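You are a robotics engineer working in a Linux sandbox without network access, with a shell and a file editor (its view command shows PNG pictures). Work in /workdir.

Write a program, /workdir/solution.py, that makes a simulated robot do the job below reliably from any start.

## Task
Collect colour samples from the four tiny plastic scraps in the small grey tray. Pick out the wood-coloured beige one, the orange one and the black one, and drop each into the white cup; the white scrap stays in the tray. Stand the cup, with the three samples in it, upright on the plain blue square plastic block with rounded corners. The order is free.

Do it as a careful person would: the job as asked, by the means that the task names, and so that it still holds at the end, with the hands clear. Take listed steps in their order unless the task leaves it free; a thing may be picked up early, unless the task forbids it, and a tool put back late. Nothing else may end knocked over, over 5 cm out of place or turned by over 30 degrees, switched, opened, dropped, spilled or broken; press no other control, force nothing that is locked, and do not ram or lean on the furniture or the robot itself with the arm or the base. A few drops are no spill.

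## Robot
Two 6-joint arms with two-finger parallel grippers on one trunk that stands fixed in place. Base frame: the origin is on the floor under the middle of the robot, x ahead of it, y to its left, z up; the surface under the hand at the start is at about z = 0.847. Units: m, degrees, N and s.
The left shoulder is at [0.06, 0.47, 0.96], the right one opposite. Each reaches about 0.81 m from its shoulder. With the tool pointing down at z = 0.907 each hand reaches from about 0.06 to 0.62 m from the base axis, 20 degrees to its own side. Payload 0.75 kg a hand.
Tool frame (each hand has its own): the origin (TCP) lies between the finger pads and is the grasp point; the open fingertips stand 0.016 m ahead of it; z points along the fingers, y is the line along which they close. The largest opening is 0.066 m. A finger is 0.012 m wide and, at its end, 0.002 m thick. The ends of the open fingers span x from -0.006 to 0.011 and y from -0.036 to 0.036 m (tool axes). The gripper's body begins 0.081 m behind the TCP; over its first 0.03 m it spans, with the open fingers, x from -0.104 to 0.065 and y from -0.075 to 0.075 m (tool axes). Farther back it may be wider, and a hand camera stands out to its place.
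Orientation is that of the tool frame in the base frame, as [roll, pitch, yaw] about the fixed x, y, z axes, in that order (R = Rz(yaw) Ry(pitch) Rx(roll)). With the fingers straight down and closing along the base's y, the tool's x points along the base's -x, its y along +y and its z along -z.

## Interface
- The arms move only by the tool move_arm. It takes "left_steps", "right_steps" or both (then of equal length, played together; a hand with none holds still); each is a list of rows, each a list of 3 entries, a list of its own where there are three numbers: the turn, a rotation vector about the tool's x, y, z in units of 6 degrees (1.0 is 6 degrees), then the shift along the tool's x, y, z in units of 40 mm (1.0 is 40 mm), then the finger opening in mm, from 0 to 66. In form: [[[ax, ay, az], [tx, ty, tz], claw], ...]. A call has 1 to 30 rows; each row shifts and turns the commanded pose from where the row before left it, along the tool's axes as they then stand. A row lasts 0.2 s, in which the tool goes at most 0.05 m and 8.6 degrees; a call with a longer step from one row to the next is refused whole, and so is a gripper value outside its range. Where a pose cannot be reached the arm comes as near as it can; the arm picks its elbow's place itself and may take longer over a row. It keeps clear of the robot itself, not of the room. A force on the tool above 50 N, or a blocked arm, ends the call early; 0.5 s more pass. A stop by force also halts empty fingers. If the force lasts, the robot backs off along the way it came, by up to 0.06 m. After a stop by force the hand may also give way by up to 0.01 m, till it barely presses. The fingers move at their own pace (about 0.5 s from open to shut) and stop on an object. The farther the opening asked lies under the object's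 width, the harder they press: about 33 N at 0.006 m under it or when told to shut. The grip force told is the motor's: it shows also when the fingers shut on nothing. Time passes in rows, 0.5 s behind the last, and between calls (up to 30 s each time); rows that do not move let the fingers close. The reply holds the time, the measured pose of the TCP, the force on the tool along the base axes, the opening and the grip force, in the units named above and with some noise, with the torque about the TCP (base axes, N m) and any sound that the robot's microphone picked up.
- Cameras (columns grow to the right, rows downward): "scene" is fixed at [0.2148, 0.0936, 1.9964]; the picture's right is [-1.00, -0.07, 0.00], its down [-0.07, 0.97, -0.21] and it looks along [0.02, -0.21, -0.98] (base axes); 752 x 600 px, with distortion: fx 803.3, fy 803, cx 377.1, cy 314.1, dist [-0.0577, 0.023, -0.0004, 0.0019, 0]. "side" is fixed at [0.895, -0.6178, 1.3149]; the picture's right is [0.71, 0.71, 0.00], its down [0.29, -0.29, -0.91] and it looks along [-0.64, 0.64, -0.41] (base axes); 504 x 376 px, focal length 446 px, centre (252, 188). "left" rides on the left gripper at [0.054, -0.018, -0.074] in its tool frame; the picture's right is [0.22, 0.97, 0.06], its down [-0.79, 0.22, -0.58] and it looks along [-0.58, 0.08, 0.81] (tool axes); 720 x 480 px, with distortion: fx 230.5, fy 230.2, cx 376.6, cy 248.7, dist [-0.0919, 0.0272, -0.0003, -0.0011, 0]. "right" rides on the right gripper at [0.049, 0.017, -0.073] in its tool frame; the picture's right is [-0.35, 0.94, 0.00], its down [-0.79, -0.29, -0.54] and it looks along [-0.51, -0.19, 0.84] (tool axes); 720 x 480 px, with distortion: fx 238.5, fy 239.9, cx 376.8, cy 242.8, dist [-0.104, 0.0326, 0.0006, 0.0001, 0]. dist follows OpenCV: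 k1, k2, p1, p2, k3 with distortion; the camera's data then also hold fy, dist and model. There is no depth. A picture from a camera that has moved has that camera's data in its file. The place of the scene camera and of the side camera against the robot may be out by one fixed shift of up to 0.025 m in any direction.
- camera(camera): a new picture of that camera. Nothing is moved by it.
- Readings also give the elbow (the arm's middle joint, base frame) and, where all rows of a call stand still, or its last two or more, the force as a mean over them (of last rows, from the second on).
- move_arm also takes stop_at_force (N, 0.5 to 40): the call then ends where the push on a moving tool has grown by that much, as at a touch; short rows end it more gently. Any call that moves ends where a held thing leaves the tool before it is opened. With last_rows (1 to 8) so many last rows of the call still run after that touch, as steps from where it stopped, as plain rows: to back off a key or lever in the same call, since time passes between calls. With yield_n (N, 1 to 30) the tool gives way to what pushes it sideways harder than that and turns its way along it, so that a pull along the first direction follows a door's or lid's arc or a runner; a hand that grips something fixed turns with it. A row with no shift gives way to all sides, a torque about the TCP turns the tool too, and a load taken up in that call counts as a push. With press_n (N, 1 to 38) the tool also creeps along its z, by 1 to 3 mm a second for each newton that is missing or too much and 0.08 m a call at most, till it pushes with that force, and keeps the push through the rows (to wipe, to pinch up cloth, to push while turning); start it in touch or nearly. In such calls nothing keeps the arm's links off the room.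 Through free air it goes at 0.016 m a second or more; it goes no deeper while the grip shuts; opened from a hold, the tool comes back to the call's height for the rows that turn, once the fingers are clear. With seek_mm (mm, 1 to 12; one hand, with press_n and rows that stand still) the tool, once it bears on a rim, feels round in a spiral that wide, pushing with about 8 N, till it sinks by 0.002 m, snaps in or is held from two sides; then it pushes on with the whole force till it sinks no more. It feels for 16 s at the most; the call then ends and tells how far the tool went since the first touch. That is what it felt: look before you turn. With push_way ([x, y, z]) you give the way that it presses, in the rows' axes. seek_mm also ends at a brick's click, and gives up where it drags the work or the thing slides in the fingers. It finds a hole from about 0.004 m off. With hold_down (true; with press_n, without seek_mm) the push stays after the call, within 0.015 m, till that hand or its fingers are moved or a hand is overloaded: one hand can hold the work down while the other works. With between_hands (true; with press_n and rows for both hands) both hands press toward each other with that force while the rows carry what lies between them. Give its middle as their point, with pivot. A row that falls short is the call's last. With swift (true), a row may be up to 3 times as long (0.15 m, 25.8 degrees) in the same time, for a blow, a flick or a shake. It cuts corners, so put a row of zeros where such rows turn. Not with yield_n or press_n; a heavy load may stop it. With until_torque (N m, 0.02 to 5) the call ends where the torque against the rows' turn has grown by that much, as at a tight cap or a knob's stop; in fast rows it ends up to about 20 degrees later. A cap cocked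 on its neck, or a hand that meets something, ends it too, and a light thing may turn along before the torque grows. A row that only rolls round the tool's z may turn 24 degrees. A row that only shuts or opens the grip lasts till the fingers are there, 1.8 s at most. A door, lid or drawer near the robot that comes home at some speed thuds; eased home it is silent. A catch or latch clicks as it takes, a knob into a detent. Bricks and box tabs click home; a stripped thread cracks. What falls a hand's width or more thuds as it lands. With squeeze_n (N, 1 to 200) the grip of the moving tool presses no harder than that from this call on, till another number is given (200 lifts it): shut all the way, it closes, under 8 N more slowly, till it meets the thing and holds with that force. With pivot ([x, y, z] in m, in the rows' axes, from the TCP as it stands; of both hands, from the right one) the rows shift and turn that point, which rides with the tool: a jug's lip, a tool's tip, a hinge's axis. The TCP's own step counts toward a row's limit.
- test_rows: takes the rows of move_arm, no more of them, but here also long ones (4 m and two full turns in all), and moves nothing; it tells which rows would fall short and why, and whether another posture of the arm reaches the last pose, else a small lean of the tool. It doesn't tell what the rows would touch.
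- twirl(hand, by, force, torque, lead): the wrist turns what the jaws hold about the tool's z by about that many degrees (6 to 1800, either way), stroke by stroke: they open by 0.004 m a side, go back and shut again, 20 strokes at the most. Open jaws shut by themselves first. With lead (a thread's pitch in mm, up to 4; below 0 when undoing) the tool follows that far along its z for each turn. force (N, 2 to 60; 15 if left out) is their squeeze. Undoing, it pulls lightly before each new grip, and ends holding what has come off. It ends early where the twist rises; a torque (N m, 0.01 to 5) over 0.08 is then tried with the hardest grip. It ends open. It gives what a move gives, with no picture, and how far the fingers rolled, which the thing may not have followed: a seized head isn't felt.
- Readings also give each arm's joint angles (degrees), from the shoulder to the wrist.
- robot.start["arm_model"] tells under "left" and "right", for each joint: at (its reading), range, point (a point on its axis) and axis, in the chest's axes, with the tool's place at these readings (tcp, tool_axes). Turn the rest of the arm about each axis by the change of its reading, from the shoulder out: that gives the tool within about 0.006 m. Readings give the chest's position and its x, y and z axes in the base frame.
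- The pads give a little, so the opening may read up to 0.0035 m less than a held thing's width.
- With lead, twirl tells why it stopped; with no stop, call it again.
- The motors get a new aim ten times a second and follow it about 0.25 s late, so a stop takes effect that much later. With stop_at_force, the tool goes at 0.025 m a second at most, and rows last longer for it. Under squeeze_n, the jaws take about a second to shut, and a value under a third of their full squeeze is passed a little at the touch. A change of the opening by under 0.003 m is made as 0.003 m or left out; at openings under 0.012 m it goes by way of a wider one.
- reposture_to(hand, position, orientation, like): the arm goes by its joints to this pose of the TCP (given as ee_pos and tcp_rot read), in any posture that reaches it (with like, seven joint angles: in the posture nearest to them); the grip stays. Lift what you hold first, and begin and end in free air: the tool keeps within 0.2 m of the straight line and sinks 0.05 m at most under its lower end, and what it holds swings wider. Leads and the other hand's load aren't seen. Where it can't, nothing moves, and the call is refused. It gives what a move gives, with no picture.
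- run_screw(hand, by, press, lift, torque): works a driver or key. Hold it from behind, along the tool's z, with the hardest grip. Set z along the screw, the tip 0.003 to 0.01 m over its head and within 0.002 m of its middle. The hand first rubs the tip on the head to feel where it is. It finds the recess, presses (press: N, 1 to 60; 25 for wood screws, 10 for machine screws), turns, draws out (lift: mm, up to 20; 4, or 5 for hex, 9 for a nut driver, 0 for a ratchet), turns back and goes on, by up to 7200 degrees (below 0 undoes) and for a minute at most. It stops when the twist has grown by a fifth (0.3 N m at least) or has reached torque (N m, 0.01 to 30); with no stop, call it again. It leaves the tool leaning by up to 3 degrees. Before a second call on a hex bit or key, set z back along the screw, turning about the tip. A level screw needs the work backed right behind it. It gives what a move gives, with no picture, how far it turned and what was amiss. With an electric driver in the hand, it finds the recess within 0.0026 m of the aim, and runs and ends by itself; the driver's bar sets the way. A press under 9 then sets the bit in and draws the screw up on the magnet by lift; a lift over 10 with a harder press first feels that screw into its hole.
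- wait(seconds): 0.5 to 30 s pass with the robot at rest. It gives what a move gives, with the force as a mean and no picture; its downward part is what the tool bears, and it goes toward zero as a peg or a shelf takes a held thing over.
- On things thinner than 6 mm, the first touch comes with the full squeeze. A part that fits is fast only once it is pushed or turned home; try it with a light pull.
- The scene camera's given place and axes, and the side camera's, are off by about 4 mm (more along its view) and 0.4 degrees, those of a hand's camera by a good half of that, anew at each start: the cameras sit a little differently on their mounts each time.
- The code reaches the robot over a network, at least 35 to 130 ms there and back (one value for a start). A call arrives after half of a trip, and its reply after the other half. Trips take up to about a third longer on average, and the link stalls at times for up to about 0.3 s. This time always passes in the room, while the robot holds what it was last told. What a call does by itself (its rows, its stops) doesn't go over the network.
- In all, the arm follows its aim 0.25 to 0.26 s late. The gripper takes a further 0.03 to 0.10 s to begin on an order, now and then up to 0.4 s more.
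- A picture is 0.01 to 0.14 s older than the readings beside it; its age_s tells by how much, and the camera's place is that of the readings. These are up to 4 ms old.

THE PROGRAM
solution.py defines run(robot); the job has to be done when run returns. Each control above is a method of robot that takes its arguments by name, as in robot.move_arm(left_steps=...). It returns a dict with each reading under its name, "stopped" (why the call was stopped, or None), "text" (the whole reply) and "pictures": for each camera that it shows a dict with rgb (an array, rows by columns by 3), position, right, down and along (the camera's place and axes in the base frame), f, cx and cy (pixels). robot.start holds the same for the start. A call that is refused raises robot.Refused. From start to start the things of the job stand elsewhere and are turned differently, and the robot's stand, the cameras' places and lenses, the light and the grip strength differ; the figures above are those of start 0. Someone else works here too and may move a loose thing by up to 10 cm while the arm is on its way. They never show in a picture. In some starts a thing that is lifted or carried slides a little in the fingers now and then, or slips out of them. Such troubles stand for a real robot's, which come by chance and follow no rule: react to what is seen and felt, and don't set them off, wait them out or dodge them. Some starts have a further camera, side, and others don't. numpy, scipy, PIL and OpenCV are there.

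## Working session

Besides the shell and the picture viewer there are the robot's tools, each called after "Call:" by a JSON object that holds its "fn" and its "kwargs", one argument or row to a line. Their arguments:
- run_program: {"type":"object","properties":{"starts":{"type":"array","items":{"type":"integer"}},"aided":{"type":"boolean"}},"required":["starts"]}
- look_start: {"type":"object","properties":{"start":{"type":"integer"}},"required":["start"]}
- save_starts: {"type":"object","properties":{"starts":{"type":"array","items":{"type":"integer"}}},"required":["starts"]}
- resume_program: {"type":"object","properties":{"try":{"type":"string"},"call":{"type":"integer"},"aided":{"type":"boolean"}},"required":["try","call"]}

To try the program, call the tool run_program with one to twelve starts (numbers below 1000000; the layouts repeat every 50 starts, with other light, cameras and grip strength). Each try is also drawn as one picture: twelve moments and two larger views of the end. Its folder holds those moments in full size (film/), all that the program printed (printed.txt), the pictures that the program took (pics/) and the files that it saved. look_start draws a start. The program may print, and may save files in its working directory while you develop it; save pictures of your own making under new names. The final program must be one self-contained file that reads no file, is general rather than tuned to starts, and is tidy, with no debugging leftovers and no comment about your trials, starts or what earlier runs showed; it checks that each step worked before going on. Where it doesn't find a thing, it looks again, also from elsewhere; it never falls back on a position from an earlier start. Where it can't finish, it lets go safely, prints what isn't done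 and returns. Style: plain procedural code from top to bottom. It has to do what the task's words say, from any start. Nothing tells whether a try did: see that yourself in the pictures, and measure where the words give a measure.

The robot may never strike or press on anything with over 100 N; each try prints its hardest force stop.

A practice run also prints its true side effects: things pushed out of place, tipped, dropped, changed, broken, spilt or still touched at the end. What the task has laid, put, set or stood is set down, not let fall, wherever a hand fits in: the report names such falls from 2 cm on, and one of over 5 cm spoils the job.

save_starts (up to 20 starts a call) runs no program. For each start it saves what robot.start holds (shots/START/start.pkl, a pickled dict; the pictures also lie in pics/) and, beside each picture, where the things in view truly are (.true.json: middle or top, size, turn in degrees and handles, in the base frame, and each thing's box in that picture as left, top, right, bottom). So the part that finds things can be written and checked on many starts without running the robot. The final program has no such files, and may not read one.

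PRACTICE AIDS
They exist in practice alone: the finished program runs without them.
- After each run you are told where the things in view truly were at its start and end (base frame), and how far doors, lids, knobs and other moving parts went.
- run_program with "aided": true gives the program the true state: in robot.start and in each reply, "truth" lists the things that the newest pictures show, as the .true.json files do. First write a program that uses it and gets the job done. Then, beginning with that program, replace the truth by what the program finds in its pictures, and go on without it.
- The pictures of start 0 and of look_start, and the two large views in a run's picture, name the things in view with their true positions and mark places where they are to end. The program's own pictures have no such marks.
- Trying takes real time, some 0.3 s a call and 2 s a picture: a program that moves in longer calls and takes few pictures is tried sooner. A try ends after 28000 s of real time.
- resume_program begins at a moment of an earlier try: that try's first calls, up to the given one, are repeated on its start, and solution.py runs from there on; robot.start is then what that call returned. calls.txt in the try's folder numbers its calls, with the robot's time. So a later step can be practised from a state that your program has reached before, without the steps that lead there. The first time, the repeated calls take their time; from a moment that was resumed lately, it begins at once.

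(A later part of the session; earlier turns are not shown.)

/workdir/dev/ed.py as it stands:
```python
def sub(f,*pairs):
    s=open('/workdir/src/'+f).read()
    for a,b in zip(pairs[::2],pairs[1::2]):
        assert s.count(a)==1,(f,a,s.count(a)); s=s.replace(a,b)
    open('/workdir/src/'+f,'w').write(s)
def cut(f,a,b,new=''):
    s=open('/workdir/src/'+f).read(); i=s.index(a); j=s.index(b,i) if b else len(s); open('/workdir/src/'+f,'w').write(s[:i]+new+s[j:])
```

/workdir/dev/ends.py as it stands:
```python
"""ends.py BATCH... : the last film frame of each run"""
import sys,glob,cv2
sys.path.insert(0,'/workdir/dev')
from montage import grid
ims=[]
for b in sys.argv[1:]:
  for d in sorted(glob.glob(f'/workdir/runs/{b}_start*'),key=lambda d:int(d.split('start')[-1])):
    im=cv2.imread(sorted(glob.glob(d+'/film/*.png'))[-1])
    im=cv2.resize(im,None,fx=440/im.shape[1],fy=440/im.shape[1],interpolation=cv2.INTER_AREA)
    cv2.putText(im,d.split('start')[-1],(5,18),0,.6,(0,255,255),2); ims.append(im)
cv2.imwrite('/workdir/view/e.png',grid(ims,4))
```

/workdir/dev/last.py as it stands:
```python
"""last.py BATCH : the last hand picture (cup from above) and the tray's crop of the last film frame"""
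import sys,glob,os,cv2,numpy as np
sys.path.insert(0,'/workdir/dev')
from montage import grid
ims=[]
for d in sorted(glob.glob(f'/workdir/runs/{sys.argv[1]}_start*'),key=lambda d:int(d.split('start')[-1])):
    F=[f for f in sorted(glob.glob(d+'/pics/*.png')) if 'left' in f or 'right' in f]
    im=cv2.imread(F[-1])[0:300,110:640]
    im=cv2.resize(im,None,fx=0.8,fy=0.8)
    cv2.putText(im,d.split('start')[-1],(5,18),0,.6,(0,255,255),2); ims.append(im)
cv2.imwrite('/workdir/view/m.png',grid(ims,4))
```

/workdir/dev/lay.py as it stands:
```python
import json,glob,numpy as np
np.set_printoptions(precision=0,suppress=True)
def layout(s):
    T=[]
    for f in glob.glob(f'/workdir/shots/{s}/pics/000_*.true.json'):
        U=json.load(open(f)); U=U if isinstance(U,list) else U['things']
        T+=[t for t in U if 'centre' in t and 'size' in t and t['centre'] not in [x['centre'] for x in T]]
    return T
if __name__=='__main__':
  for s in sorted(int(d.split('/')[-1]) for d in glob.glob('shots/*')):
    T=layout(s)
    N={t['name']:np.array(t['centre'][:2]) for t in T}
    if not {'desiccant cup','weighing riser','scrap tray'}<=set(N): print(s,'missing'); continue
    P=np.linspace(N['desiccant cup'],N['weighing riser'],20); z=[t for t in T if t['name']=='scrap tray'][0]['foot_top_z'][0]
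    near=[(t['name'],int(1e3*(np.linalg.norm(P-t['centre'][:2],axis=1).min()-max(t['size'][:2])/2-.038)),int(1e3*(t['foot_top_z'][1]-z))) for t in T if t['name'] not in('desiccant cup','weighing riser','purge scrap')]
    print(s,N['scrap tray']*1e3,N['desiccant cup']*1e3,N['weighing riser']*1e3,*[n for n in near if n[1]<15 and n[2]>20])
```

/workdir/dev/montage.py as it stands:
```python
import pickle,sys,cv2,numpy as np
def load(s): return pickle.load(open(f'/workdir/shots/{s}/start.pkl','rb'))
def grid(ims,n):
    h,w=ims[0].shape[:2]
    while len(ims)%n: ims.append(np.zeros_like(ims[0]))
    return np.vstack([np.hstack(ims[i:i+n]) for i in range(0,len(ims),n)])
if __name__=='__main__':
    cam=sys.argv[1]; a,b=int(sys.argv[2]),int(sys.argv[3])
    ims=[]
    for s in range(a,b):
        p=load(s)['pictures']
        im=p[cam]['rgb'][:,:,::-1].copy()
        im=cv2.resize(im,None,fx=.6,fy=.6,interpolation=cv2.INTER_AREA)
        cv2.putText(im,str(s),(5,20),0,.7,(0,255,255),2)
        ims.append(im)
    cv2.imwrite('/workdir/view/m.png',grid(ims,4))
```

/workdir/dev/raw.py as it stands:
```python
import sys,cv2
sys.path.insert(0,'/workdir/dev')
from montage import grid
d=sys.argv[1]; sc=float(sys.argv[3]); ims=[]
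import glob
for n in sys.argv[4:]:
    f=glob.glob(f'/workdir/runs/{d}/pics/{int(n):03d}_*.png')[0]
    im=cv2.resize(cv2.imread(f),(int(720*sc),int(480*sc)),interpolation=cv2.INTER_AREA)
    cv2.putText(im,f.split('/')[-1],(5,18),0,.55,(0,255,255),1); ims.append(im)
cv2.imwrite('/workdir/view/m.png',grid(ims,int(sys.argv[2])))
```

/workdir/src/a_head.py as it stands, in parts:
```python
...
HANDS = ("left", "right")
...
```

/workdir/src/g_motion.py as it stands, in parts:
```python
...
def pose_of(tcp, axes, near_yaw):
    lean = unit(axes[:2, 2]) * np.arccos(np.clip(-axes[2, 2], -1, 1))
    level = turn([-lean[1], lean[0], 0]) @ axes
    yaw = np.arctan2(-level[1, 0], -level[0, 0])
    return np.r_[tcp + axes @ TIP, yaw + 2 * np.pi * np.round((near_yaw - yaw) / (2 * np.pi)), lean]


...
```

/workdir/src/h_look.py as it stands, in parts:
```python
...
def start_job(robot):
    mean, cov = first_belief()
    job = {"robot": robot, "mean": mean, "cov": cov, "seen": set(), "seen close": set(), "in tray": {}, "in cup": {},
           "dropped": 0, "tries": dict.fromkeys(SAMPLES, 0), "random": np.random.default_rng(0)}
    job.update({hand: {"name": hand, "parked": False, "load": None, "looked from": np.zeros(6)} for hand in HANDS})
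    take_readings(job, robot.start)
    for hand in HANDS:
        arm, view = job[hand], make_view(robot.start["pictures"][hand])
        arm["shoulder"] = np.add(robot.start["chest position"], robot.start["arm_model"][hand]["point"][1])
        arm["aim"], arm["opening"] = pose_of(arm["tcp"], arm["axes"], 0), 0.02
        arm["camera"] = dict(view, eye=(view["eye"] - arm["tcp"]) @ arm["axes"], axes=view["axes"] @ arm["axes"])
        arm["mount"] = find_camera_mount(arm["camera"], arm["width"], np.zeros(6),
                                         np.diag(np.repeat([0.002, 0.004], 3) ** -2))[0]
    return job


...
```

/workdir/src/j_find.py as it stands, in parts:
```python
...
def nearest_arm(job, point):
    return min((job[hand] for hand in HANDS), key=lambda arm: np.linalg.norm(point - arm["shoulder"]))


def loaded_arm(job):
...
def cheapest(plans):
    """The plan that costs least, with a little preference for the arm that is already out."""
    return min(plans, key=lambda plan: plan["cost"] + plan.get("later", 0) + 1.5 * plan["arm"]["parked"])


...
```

View /workdir/view/m.png

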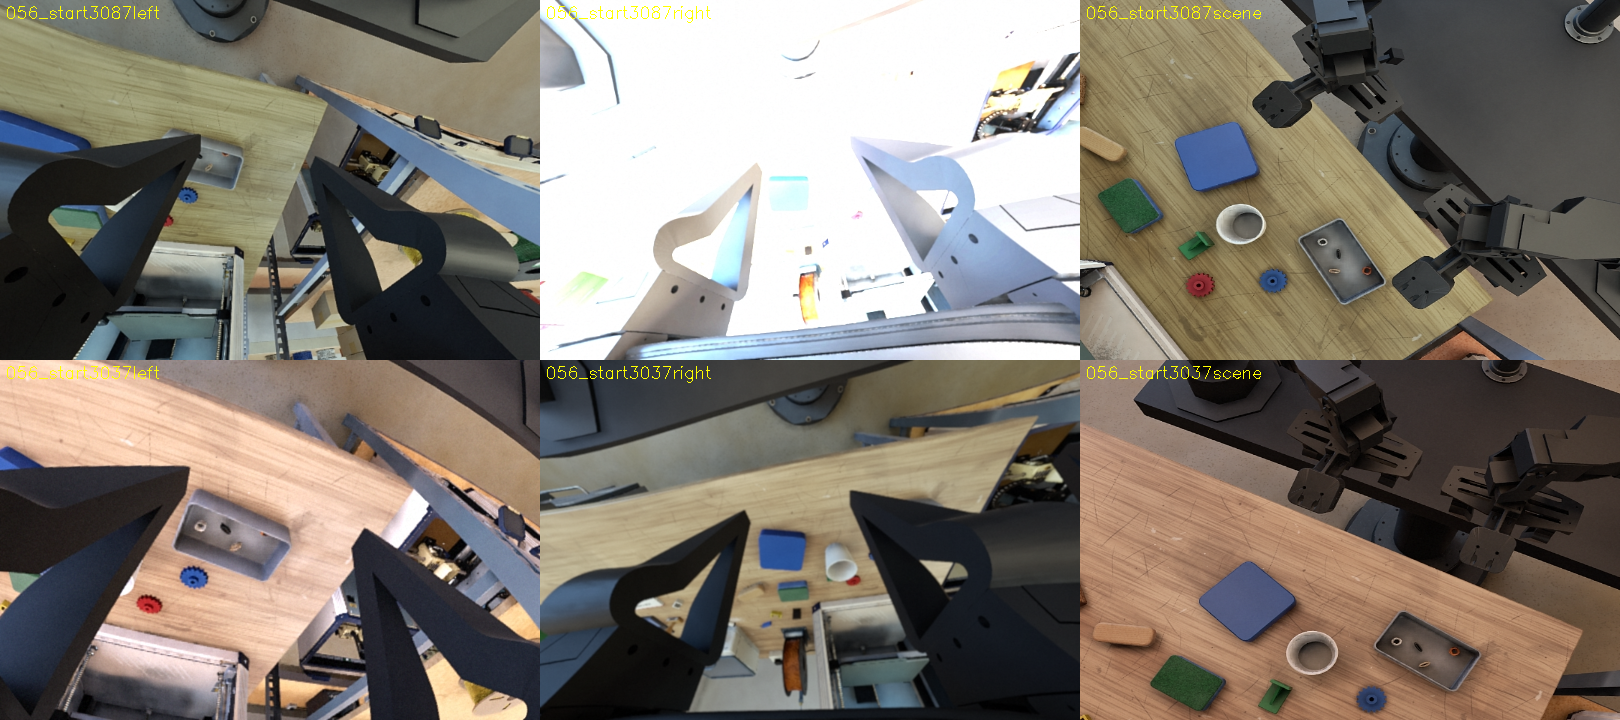

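```bash
cd /workdir && python3 - <<'E'
import cv2,glob,numpy as np,os
R={}
for d in sorted(glob.glob('shots/*'))+sorted(glob.glob('runs/*_start*')):
  s=d.split('start')[-1].split('/')[-1]
  for c in ['left','right','scene','side']:
    F=sorted(glob.glob(f'{d}/pics/000_{c}.png'))
    if not F or (s,c) in R: continue
    a=cv2.imread(F[0])
    R[s,c]=(round(float((a.min(-1)>=250).mean()),3),round(float(a.mean())),float(np.median(a)))
print(len({s for s,c in R}),len(R))
for c in ['left','right','scene','side']:
  L=sorted([(v,k[0]) for k,v in R.items() if k[1]==c],reverse=True)
  print(c,len(L),L[:4]); L.sort(key=lambda r:r[0][1]); print('   dark',L[:3])
E
cat src/a_head.py src/b_cam.py src/c_fingers.py
```

```text
248 992
left 248 [((0.023, 95, 72.0), '1028'), ((0.012, 136, 135.0), '3043'), ((0.009, 135, 134.0), '1045'), ((0.006, 124, 127.0), '3037')]
   dark [((0.0, 77, 79.0), '34'), ((0.0, 77, 69.0), '1030'), ((0.0, 79, 88.0), '168')]
right 248 [((0.663, 230, 254.0), '3087'), ((0.011, 140, 148.0), '220'), ((0.006, 148, 158.0), '2025'), ((0.004, 124, 124.0), '215')]
   dark [((0.0, 78, 88.0), '1033'), ((0.0, 78, 84.0), '217'), ((0.0, 78, 84.0), '2003')]
scene 248 [((0.005, 129, 129.0), '2040'), ((0.005, 119, 123.0), '113'), ((0.004, 107, 103.0), '129'), ((0.003, 103, 103.0), '387')]
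   dark [((0.0, 73, 69.0), '5'), ((0.0, 78, 80.0), '337'), ((0.0, 79, 77.0), '3034')]
side 248 [((0.104, 132, 135.0), '39'), ((0.08, 148, 158.0), '20'), ((0.07, 136, 150.0), '162'), ((0.064, 145, 173.0), '181')]
   dark [((0.001, 80, 73.0), '3034'), ((0.0, 82, 70.0), '9'), ((0.0, 83, 79.0), '3045')]
"""Put the beige, orange and black scraps into the cup and stand the cup on the blue block."""
import cv2
import numpy as np
from scipy import ndimage
from scipy.spatial.transform import Rotation

UP = np.array([0.0, 0.0, 1.0])
HANDS = ("left", "right")
SAMPLES = ("beige", "black", "orange")


class Setback(Exception):
    """A step did not work out."""


def require(condition, trouble):
    if not condition:
        raise Setback(trouble)


# ---------------------------------------------------------------- pictures

def turn(rotvec):
    return Rotation.from_rotvec(rotvec).as_matrix()


def unit(v):
    return v / np.maximum(np.linalg.norm(v, axis=-1, keepdims=True), 1e-12)


def make_view(picture):
    """A picture with its camera and its tones: log brightness, warmth and greenness."""
    rgb = np.asarray(picture["rgb"], np.float32)
    red, green, blue = cv2.split(np.log(cv2.GaussianBlur(rgb, (0, 0), 0.7) + 10))
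    axes = np.array([picture["right"], picture["down"], picture["along"]], float)
    return {"tone": cv2.merge([(red + green + blue) / 3, red - blue, green - (red + blue) / 2]),
            "free": np.ones(rgb.shape[:2], np.float32),
            "eye": np.array(picture["position"], float),
            "axes": Rotation.from_matrix(axes).as_matrix(),
            "focal": np.array([picture["f"], picture.get("fy", picture["f"])], float),
            "centre": np.array([picture["cx"], picture["cy"]], float),
            "dist": np.array(picture.get("dist", np.zeros(5)), float)}


def distort(view, x, y):
    k1, k2, p1, p2, k3 = view["dist"]
    x, y = np.clip(x, -30, 30), np.clip(y, -30, 30)
    r2 = np.minimum(x * x + y * y, 9.0)
    gain = 1 + r2 * (k1 + r2 * (k2 + r2 * k3)) + 2 * (p1 * y + p2 * x)
    return np.stack([x * gain + p2 * r2, y * gain + p1 * r2], -1)


def project(view, points):
    q = (points - view["eye"]) @ view["axes"].T
    depth = np.maximum(q[..., 2], 1e-4)
    return distort(view, q[..., 0] / depth, q[..., 1] / depth) * view["focal"] + view["centre"]


def sample(image, pixels):
    grid = np.float32(pixels).reshape(len(pixels), -1, 2)
    return cv2.remap(image, grid, None, cv2.INTER_LINEAR).reshape(pixels.shape[:-1] + image.shape[2:])


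def shifted(view, shift, rotvec, pivot):
    """The view with its camera turned about the pivot and then shifted."""
    rot = turn(rotvec)
    return dict(view, eye=pivot + rot @ (view["eye"] - pivot) + shift, axes=view["axes"] @ rot.T)


def edge_strength(view, pixels, normals, contrast, offsets):
    """How well the tone steps across the normals suit the expected contrast, from 0 to 1.

    A contrast is three weights: brighter inside, cooler inside, and any step in brightness.
    """
    line = pixels[:, None] + offsets[:, None] * normals[:, None]
    inside, outside = line - normals[:, None], line + normals[:, None]
    step = sample(view["tone"], inside) - sample(view["tone"], outside)
    clear = np.minimum(sample(view["free"], inside), sample(view["free"], outside)) > 0.999
    raw = (contrast[:, :1] * step[..., 0] - contrast[:, 1:2] * step[..., 1]
           + contrast[:, 2:] * np.abs(step[..., 0]))
    raw = np.maximum(raw, 0) * clear
    return raw / (raw + 0.15)


def fit_edges(model, guess, mean, information, reaches):
    """Pull a model's outline onto the picture's edges, against a Gaussian prior.

    model(values, like) gives the view, the outline's points, points 1 mm outside them and
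    their contrasts; like fixes which points are visible. Gives the values, their information,
    the share of the visible outline that lies on edges and the share that is visible.
    """
    values = np.array(guess, float)
    for reach in reaches:
        view, points, beyond, contrast = model(values, values)
        pixels = project(view, points)
        normals = unit(project(view, beyond) - pixels)
        blur = np.maximum(0.55 * np.linalg.norm(project(view, beyond) - pixels, axis=1), 1)
        offsets = np.linspace(-reach, reach, 4 * int(np.ceil(reach)) + 1)
        strength = edge_strength(view, pixels, normals, contrast, offsets)
        votes = ndimage.uniform_filter1d(strength, 3, axis=0) * np.exp(-0.5 * (offsets / reach) ** 2)
        peak = votes.argmax(1)
        near = np.abs(offsets - offsets[peak][:, None]) < 1.3
        best = (strength * near).max(1)
        pull = np.maximum(strength - 0.75 * best[:, None], 0) * near + 1e-9
        gap = pull @ offsets / pull.sum(1)
        slopes = []
        for nudge in np.eye(len(values)) * 1e-5:
            moved = project(*model(values + nudge, values)[:2])
            slopes.append(((moved - pixels) * normals).sum(1) / 1e-5)
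        slopes = np.array(slopes).T
        visible = sample(view["free"], pixels) > 0.999
        change = np.zeros(len(values))
        for scale in (reach, reach / 2, reach / 3, reach / 4):
            miss = (gap - slopes @ change) / np.maximum(scale, 0.6 * blur)
            weight = 0.6 * np.minimum(best, 0.5) * visible / (blur * (1 + miss ** 2)) ** 2
            total = information + slopes.T @ (slopes * weight[:, None])
            change = np.linalg.solve(total, slopes.T @ (weight * gap) + information @ (mean - values))
        values += change
    on_edge = visible & (np.abs(gap - slopes @ change) < blur) & (best > 0.25)
    return values, total, on_edge.sum() / max(visible.sum(), 1), visible.mean()


# ---------------------------------------------------------------- fingers

TIP = np.array([0.0033, 0.0, 0.016])    # middle of the fingertips in the tool frame


def finger_edge(back, side, opening, camera_side, outer):
    """Points on one long edge of a wedge-shaped finger, so far back from its tip."""
    x = 0.0078 + 0.206 * back if camera_side else -0.0009 - 0.355 * back
    if camera_side:
        x = x + np.clip(back - 0.054, 0, 0.008)
    y = np.minimum(0.0018 + 0.427 * back, 0.028) if outer else 0.095 * back - 0.0001
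    return np.stack([x, side * (opening / 2 + y), TIP[2] - back], -1)


def find_camera_mount(view, opening, mean, information):
    """Correct a hand camera's place in the tool frame by the outline of the fingers."""
    back = np.linspace(0.001, 0.046, 16)
    lines = []
    for side in (-1, 1):
        lines += [finger_edge(back, side, opening, True, True),
                  finger_edge(back, side, opening, False, False),
                  np.linspace([0, side * opening / 2, 0.0144], [0.006, side * opening / 2, 0.0144], 5)]
    points = np.vstack(lines)
    along = np.vstack([np.tile(unit(line[-1] - line[0]), (len(line), 1)) for line in lines])
    core = np.sign(points) * [0, opening / 2 + 0.005, 0] + [0.002, 0, -0.005]
    outward = unit(np.cross(along, points - view["eye"]))
    outward *= np.sign(((points - core) * outward).sum(1))[:, None]
    contrast = np.tile([-1.0, 0, 0], (len(points), 1))

    def model(values, _):
        return shifted(view, values[:3], values[3:], view["eye"]), points, points + 1e-3 * outward, contrast

    return fit_edges(model, mean, mean, information, (20, 12, 8, 5, 3, 2))


def mask_fingers(view, opening):
    """Mark what the fingers hide in a view that is given in the tool frame."""
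    hidden = np.zeros(view["free"].shape, np.uint8)
    for side in (-1, 1):
        for start in np.arange(0, 0.075, 0.005):
            back = np.array([start, start + 0.005])
            corners = np.vstack([finger_edge(back, side, opening, a, b) for a in (0, 1) for b in (0, 1)])
            pixels = np.int32(np.clip(project(view, corners), -2000, 2000))
            cv2.fillConvexPoly(hidden, cv2.convexHull(pixels), 1)
    view["free"] = np.float32(1 - cv2.dilate(hidden, np.ones((7, 7), np.uint8)))
```

```bash
cd /workdir && python3 dev/last.py 056; python3 dev/ends.py 056; cat runs/056_start3027/printed.txt
```

```text
Setback: the orange scrap is not in the fingers
Done.
```

View /workdir/view/m.png

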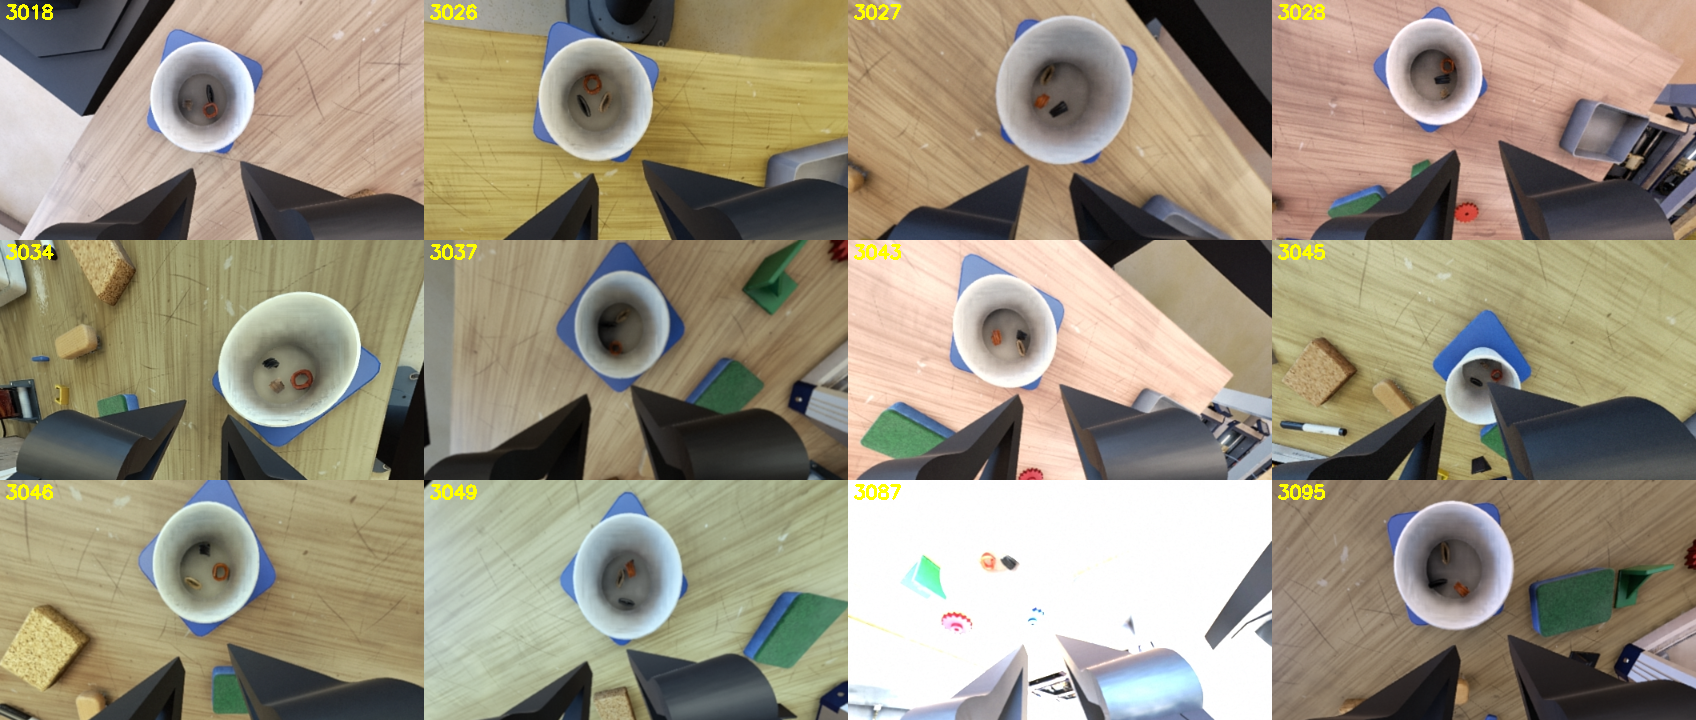

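View /workdir/view/e.png

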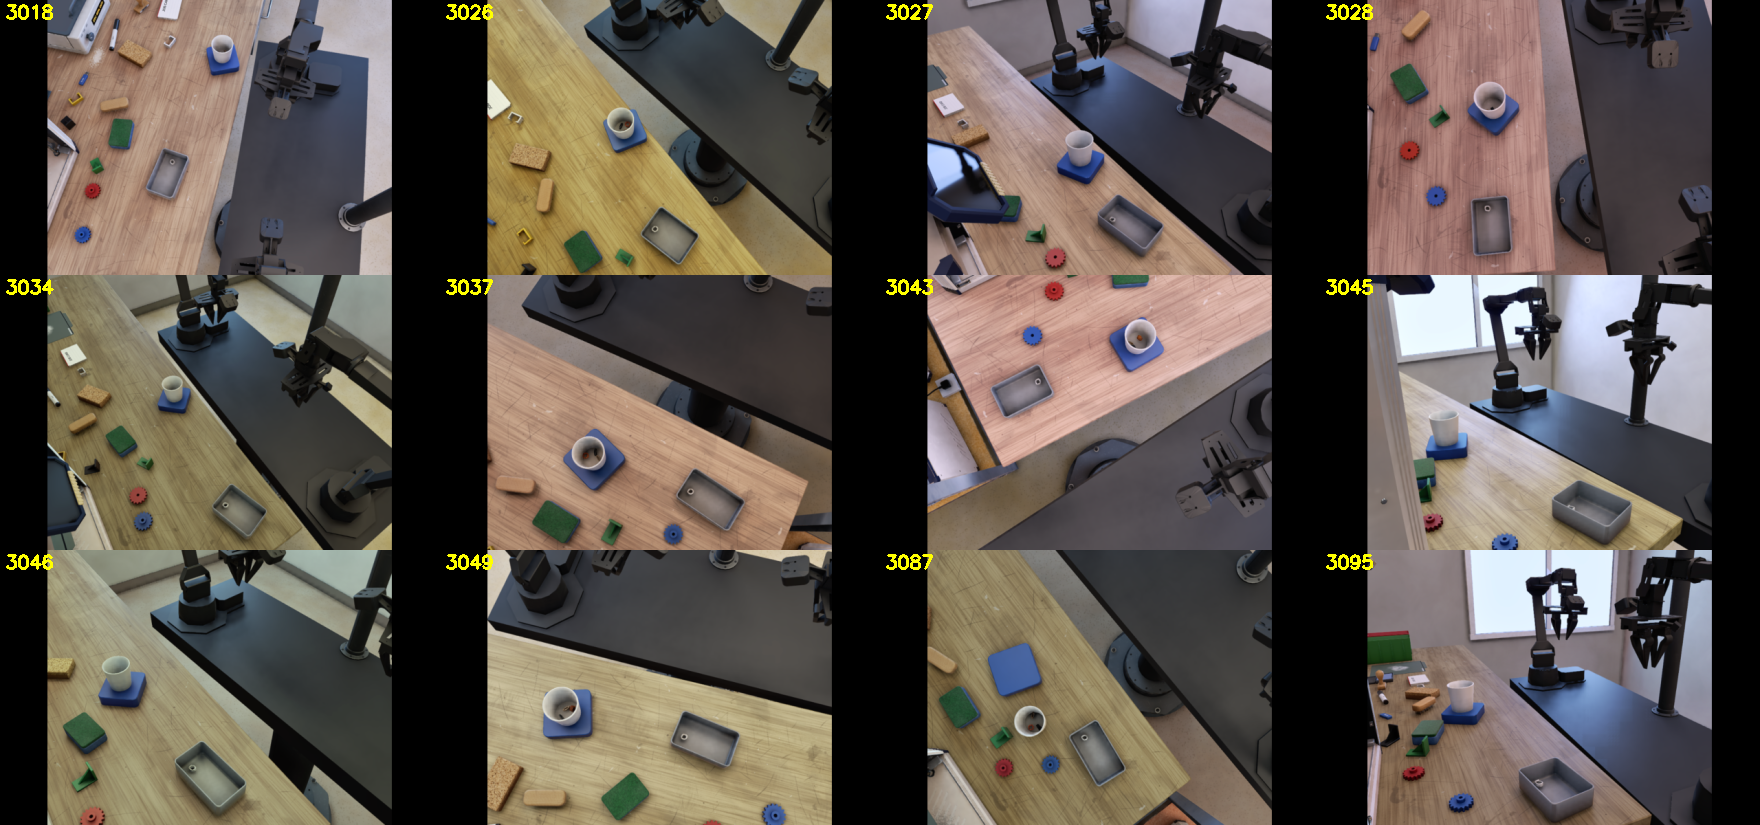

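```bash
cd /workdir && ls runs/056_start3027/pics | grep png | tr '\n' ' '; echo; ls runs/056_start3045/pics | grep png | tr '\n' ' '; ls runs/056_start3027; cat dev/common.py dev/build.py; cat dev/plans3.py | head -50
```

```text
000_left.png 000_right.png 000_scene.png 000_side.png 004_scene.png 006_left.png 009_left.png 012_left.png 015_left.png 020_left.png 028_left.png 031_left.png 038_left.png 041_left.png 043_left.png 047_left.png 050_left.png 059_left.png 062_left.png 069_left.png 072_left.png 074_left.png 078_left.png 081_left.png 094_scene.png 096_left.png 098_left.png 101_left.png 103_scene.png 105_left.png 108_left.png 111_left.png 119_left.png 131_left.png 133_left.png 136_scene.png 
000_left.png 000_right.png 000_scene.png 000_side.png 004_scene.png 006_left.png 009_left.png 011_left.png 014_left.png 017_left.png 020_left.png 029_left.png 032_left.png 038_left.png 040_left.png 043_left.png 046_left.png 049_left.png 058_left.png 062_left.png 069_left.png 072_left.png 074_left.png 077_left.png 082_left.png 091_left.png 093_left.png 102_left.png 104_left.png 108_right.png 111_right.png 114_right.png 121_right.png 138_right.png 141_right.png 143_scene.png 144_scene.png 146_right.png calls.txt
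film
film.png
pics
printed.txt
solution.py
import sys; sys.path.insert(0,'/workdir/dev')
import glob
for _f in sorted(glob.glob('/workdir/src/*.py')): exec(compile(open(_f).read(),_f,'exec'))
from montage import load,grid; from data import views; import os,pickle,json,time
np.set_printoptions(precision=1,suppress=True,linewidth=200)
def readpose(st,h): return np.array(st[h+'_ee_pos']),Rotation.from_euler('xyz',st[h+'_tcp_rot'],degrees=True).as_matrix()
def toolview(pic,st,h):
    v=make_view(pic); P,R=readpose(st,h); v['eye']=R.T@(v['eye']-P); v['axes']=v['axes']@R; return v
def mount(st,h):
    return find_camera_mount(toolview(st['pictures'][h],st,h),st[h+'_gripper_width'],np.zeros(6),np.diag(1/np.array([.002]*3+[.004]*3)**2))
def handview(pic,st,h,m):
    v=toolview(pic,st,h); v=shifted(v,m[:3],m[3:],v['eye']); mask_fingers(v,st[h+'_gripper_width']); P,R=readpose(st,h)
    v['eye']=P+R@v['eye']; v['axes']=v['axes']@R.T; v['tcp']=P; return v
NAME={'tray':'scrap tray','cup':'desiccant cup','block':'weighing riser'}
def truething(kind,t):
    s=t['size']; size=np.array([s[0]/2,s[1]/2,s[2]]); 
    if kind=='cup': size[0]=size[1]
    return dict(kind=kind,foot=np.r_[t['centre'][:2],t['foot_top_z'][0]],yaw=np.radians(t['yaw']),size=size,**{'on block':False})
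def drawn(rgb,view,things,k=1):
    im=cv2.resize(rgb[:,:,::-1].copy(),None,fx=k,fy=k,interpolation=cv2.INTER_CUBIC)
    for t in things:
        for q in project(view,outline(t,to_thing(t,view['eye']))[0]): cv2.circle(im,tuple(np.int32(np.clip((q+.5)*k-.5,-999,9999)*8)),7,(0,0,255),-1,cv2.LINE_AA,3)
    return im
def crop(im,c,w,h): 
    return cv2.getRectSubPix(im,(w,h),(float(round(c[0]))+.5,float(round(c[1]))+.5))
import glob,sys,re
src=''.join(open(f).read() for f in sorted(glob.glob('/workdir/src/*.py')))
if 'final' in sys.argv: src=''.join(l for l in src.splitlines(True) if not l.rstrip().endswith('#DEV'))
else:
    for f in sys.argv[1:]: src+=open(f).read()
    src+=open('/workdir/dev/hooks.py').read()
compile(src,'s','exec'); open('/workdir/solution.py','w').write(src); print(len(src.splitlines()),'lines')
import dis,builtins,types
code=compile(src,'s','exec'); G={}; exec(code,G); used=set()
def walk(c):
    for i in dis.get_instructions(c):
        if i.opname in('LOAD_GLOBAL','LOAD_NAME'):
            used.add(i.argval)
            if i.argval not in G and not hasattr(builtins,i.argval): print('UNDEFINED',i.argval,'in',c.co_name)
    for k in c.co_consts:
        if isinstance(k,types.CodeType): walk(k)
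walk(code); print('unused:',[k for k in G if k not in used and k not in('run','__builtins__','__doc__')])
import os; os.environ['OMP_NUM_THREADS']=os.environ['OPENBLAS_NUM_THREADS']='1'
from replay import *
from lay import layout
from multiprocessing import Pool
G=load(); globals().update({k:v for k,v in G.items() if k!='__name__'})
class R:
    def __init__(s,n): s.start=pickle.load(open(f'/workdir/shots/{n}/start.pkl','rb'))
def one(s):
    T=layout(s); N={t['name']:t for t in T}
    if not {'desiccant cup','scrap tray'}<=set(N): return
    job=start_job(R(s)); job['mean'][0]=N['scrap tray']['foot_top_z'][0]
    for k,n in (('cup','desiccant cup'),('block','weighing riser'),('tray','scrap tray')):
        if n in N: job['mean'][SLOTS[k][:3]]=np.r_[N[n]['centre'][:2],np.radians(N[n]['yaw'])]
        else: job['mean'][SLOTS[k][:2]]=.4,-.6
    D={h:plan_drop(job,job[h],.024)['cost'] for h in HANDS}; tray=known(job,'tray')
    txt='%2d sh %s drop L%4.0f R%4.0f '%(s,job['left']['shoulder']*1e3,D['left'],D['right'])
    if max(D.values())>30:
      for h in HANDS:
        txt+=' | '+h[0]+' '+' '.join('%4.0f'%min(999,plan_pick(job,job[h],to_room(tray,np.array([x,y,.01])),[])['cost']) for x in(-.045,0,.045) for y in(-.03,0,.03))
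    return txt
with Pool(2) as p:
    for t in p.imap(one,range(50)):
        if t and '|' in t: print(t,flush=True)
```

```bash
cd /workdir && python3 dev/raw.py 056_start3027 4 0.6 078 081 094 096 098 101 103 105; cp view/m.png view/e.png;  python3 dev/raw.py 056_start3045 4 0.6 138 141 143 146; sed -n 62,85p runs/056_start3027/calls.txt | tr '\n' ';'
```

```text
62 86.7 s move_arm;63 87.5 s move_arm;64 87.6 s camera;65 88.9 s move_arm;66 89.9 s move_arm;67 90.1 s camera;68 91.5 s move_arm;69 92.3 s move_arm;70 93.2 s move_arm;71 94.0 s move_arm;72 94.8 s move_arm;73 95.8 s move_arm;74 97.6 s move_arm;75 102.4 s move_arm;76 105.8 s move_arm;77 105.9 s camera;78 109.6 s move_arm;79 109.7 s camera;80 111.3 s move_arm;81 111.4 s camera;82 113.0 s move_arm;83 113.1 s camera;84 116.5 s move_arm;85 116.6 s camera;
```

View /workdir/view/e.png

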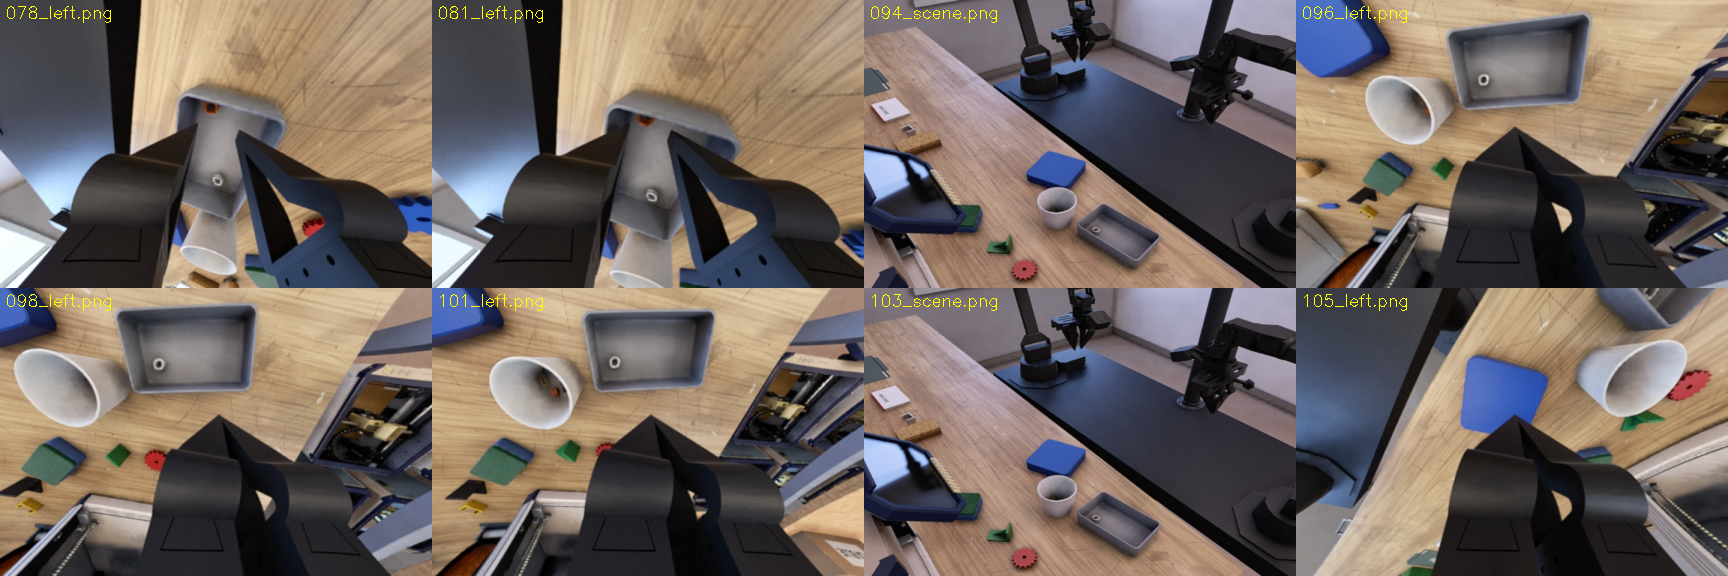

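View /workdir/view/m.png

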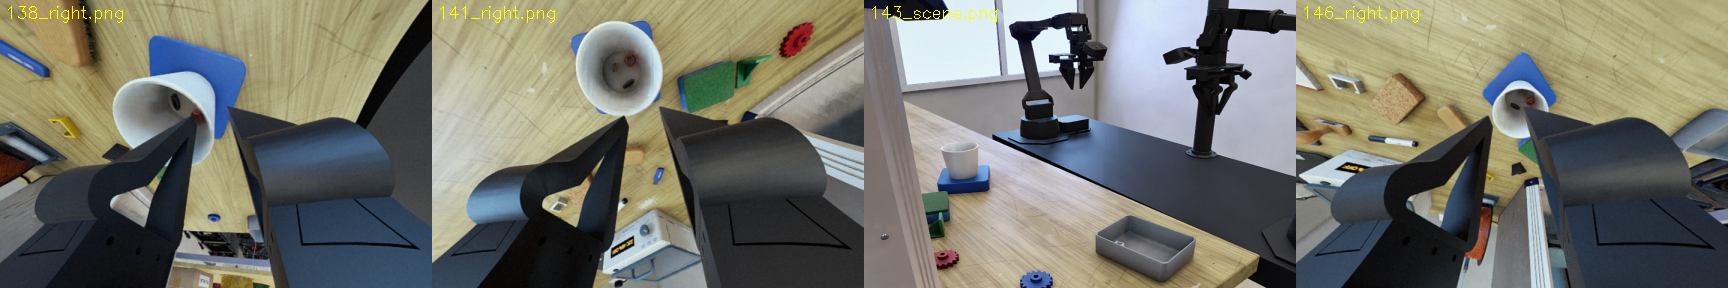

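```bash
cd /workdir && grep -n "dazzled" -r src; cd dev && python3 - <<'E'
from ed import *
sub('h_look.py','''        arm["aim"], arm["opening"] = pose_of(arm["tcp"], arm["axes"], 0), 0.02
''','''        arm["aim"], arm["opening"] = pose_of(arm["tcp"], arm["axes"], 0), 0.02
        arm["dazzled"] = np.mean(np.min(robot.start["pictures"][hand]["rgb"], -1) > 245) > 0.25
''')
sub('j_find.py','''    return min((job[hand] for hand in HANDS), key=lambda arm: np.linalg.norm(point - arm["shoulder"]))
''','''    return min((job[hand] for hand in HANDS),
               key=lambda arm: np.linalg.norm(point - arm["shoulder"]) + 0.3 * arm["dazzled"])
''','''    """The plan that costs least, with a little preference for the arm that is already out."""
    return min(plans, key=lambda plan: plan["cost"] + plan.get("later", 0) + 1.5 * plan["arm"]["parked"])
''','''    """The plan that costs least, preferring an arm that is already out and whose pictures are not washed out."""
    return min(plans, key=lambda plan: plan["cost"] + plan.get("later", 0)
               + 1.5 * plan["arm"]["parked"] + 40 * plan["arm"]["dazzled"])
''')
E
cd .. && grep -n "dazzled" -r src && python3 dev/build.py
```

```text
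src/j_find.py:7:               key=lambda arm: np.linalg.norm(point - arm["shoulder"]) + 0.3 * arm["dazzled"])
src/j_find.py:17:               + 1.5 * plan["arm"]["parked"] + 40 * plan["arm"]["dazzled"])
src/h_look.py:15:        arm["dazzled"] = np.mean(np.min(robot.start["pictures"][hand]["rgb"], -1) > 245) > 0.25
1489 lines
unused: ['time']
```

```bash
cd /workdir && grep -n "dazzled" -r src solution.py; wc -l solution.py; ls runs | tail -3
```

```text
src/j_find.py:7:               key=lambda arm: np.linalg.norm(point - arm["shoulder"]) + 0.3 * arm["dazzled"])
src/j_find.py:17:               + 1.5 * plan["arm"]["parked"] + 40 * plan["arm"]["dazzled"])
src/h_look.py:15:        arm["dazzled"] = np.mean(np.min(robot.start["pictures"][hand]["rgb"], -1) > 245) > 0.25
solution.py:770:        arm["dazzled"] = np.mean(np.min(robot.start["pictures"][hand]["rgb"], -1) > 245) > 0.25
solution.py:1044:               key=lambda arm: np.linalg.norm(point - arm["shoulder"]) + 0.3 * arm["dazzled"])
solution.py:1054:               + 1.5 * plan["arm"]["parked"] + 40 * plan["arm"]["dazzled"])
1489 solution.py
056_start3049
056_start3087
056_start3095
```

Call:
{"fn": "run_program", "kwargs": {
  "starts": [3087],
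  "aided": true
}}

```text
start 3087: the program ran to its end; ended at 321 s after 169 calls; force stops 0; side effects: none; picture: runs/057_start3087/film.png
truly, at the start (base frame, m): purge scrap middle [0.476, 0.124, 0.85], turned 93.0 degrees; desiccant cup middle [0.534, -0.037, 0.878], turned 77.0 degrees; purge scrap middle [0.433, 0.157, 0.85], turned 124.0 degrees; purge scrap middle [0.45, 0.102, 0.85], turned -167.0 degrees; weighing riser top [0.489, -0.178, 0.869], turned 68.0 degrees; scrap tray middle [0.453, 0.115, 0.861], turned -98.0 degrees; purge scrap middle [0.456, 0.067, 0.85], turned -98.0 degrees; weighing riser middle [0.489, -0.178, 0.855], turned 72.0 degrees; printed gear middle [0.567, 0.076, 0.849], turned -56.0 degrees; printed bracket middle [0.627, -0.059, 0.862], turned -2.0 degrees
truly, at the end (base frame, m): purge scrap middle [0.53, -0.027, 0.85], turned 64.0 degrees; desiccant cup middle [0.534, -0.037, 0.878], turned 77.0 degrees; purge scrap middle [0.518, -0.047, 0.852], turned 46.0 degrees; purge scrap middle [0.515, -0.032, 0.852], turned 169.0 degrees; weighing riser top [0.489, -0.178, 0.869], turned 68.0 degrees; scrap tray middle [0.454, 0.119, 0.861], turned -98.0 degrees
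truly, parts that move: printer nine bed slides from -220 (shut) to 24 (open) mm: -120 at the start, -120 to -120 on the way, -120 at the end
Setback: the cup does not show from close by
Setback: the cup does not show from close by
Setback: the cup does not show from close by
Setback: the cup does not show from close by
Not done: the cup does not stand on the block
```

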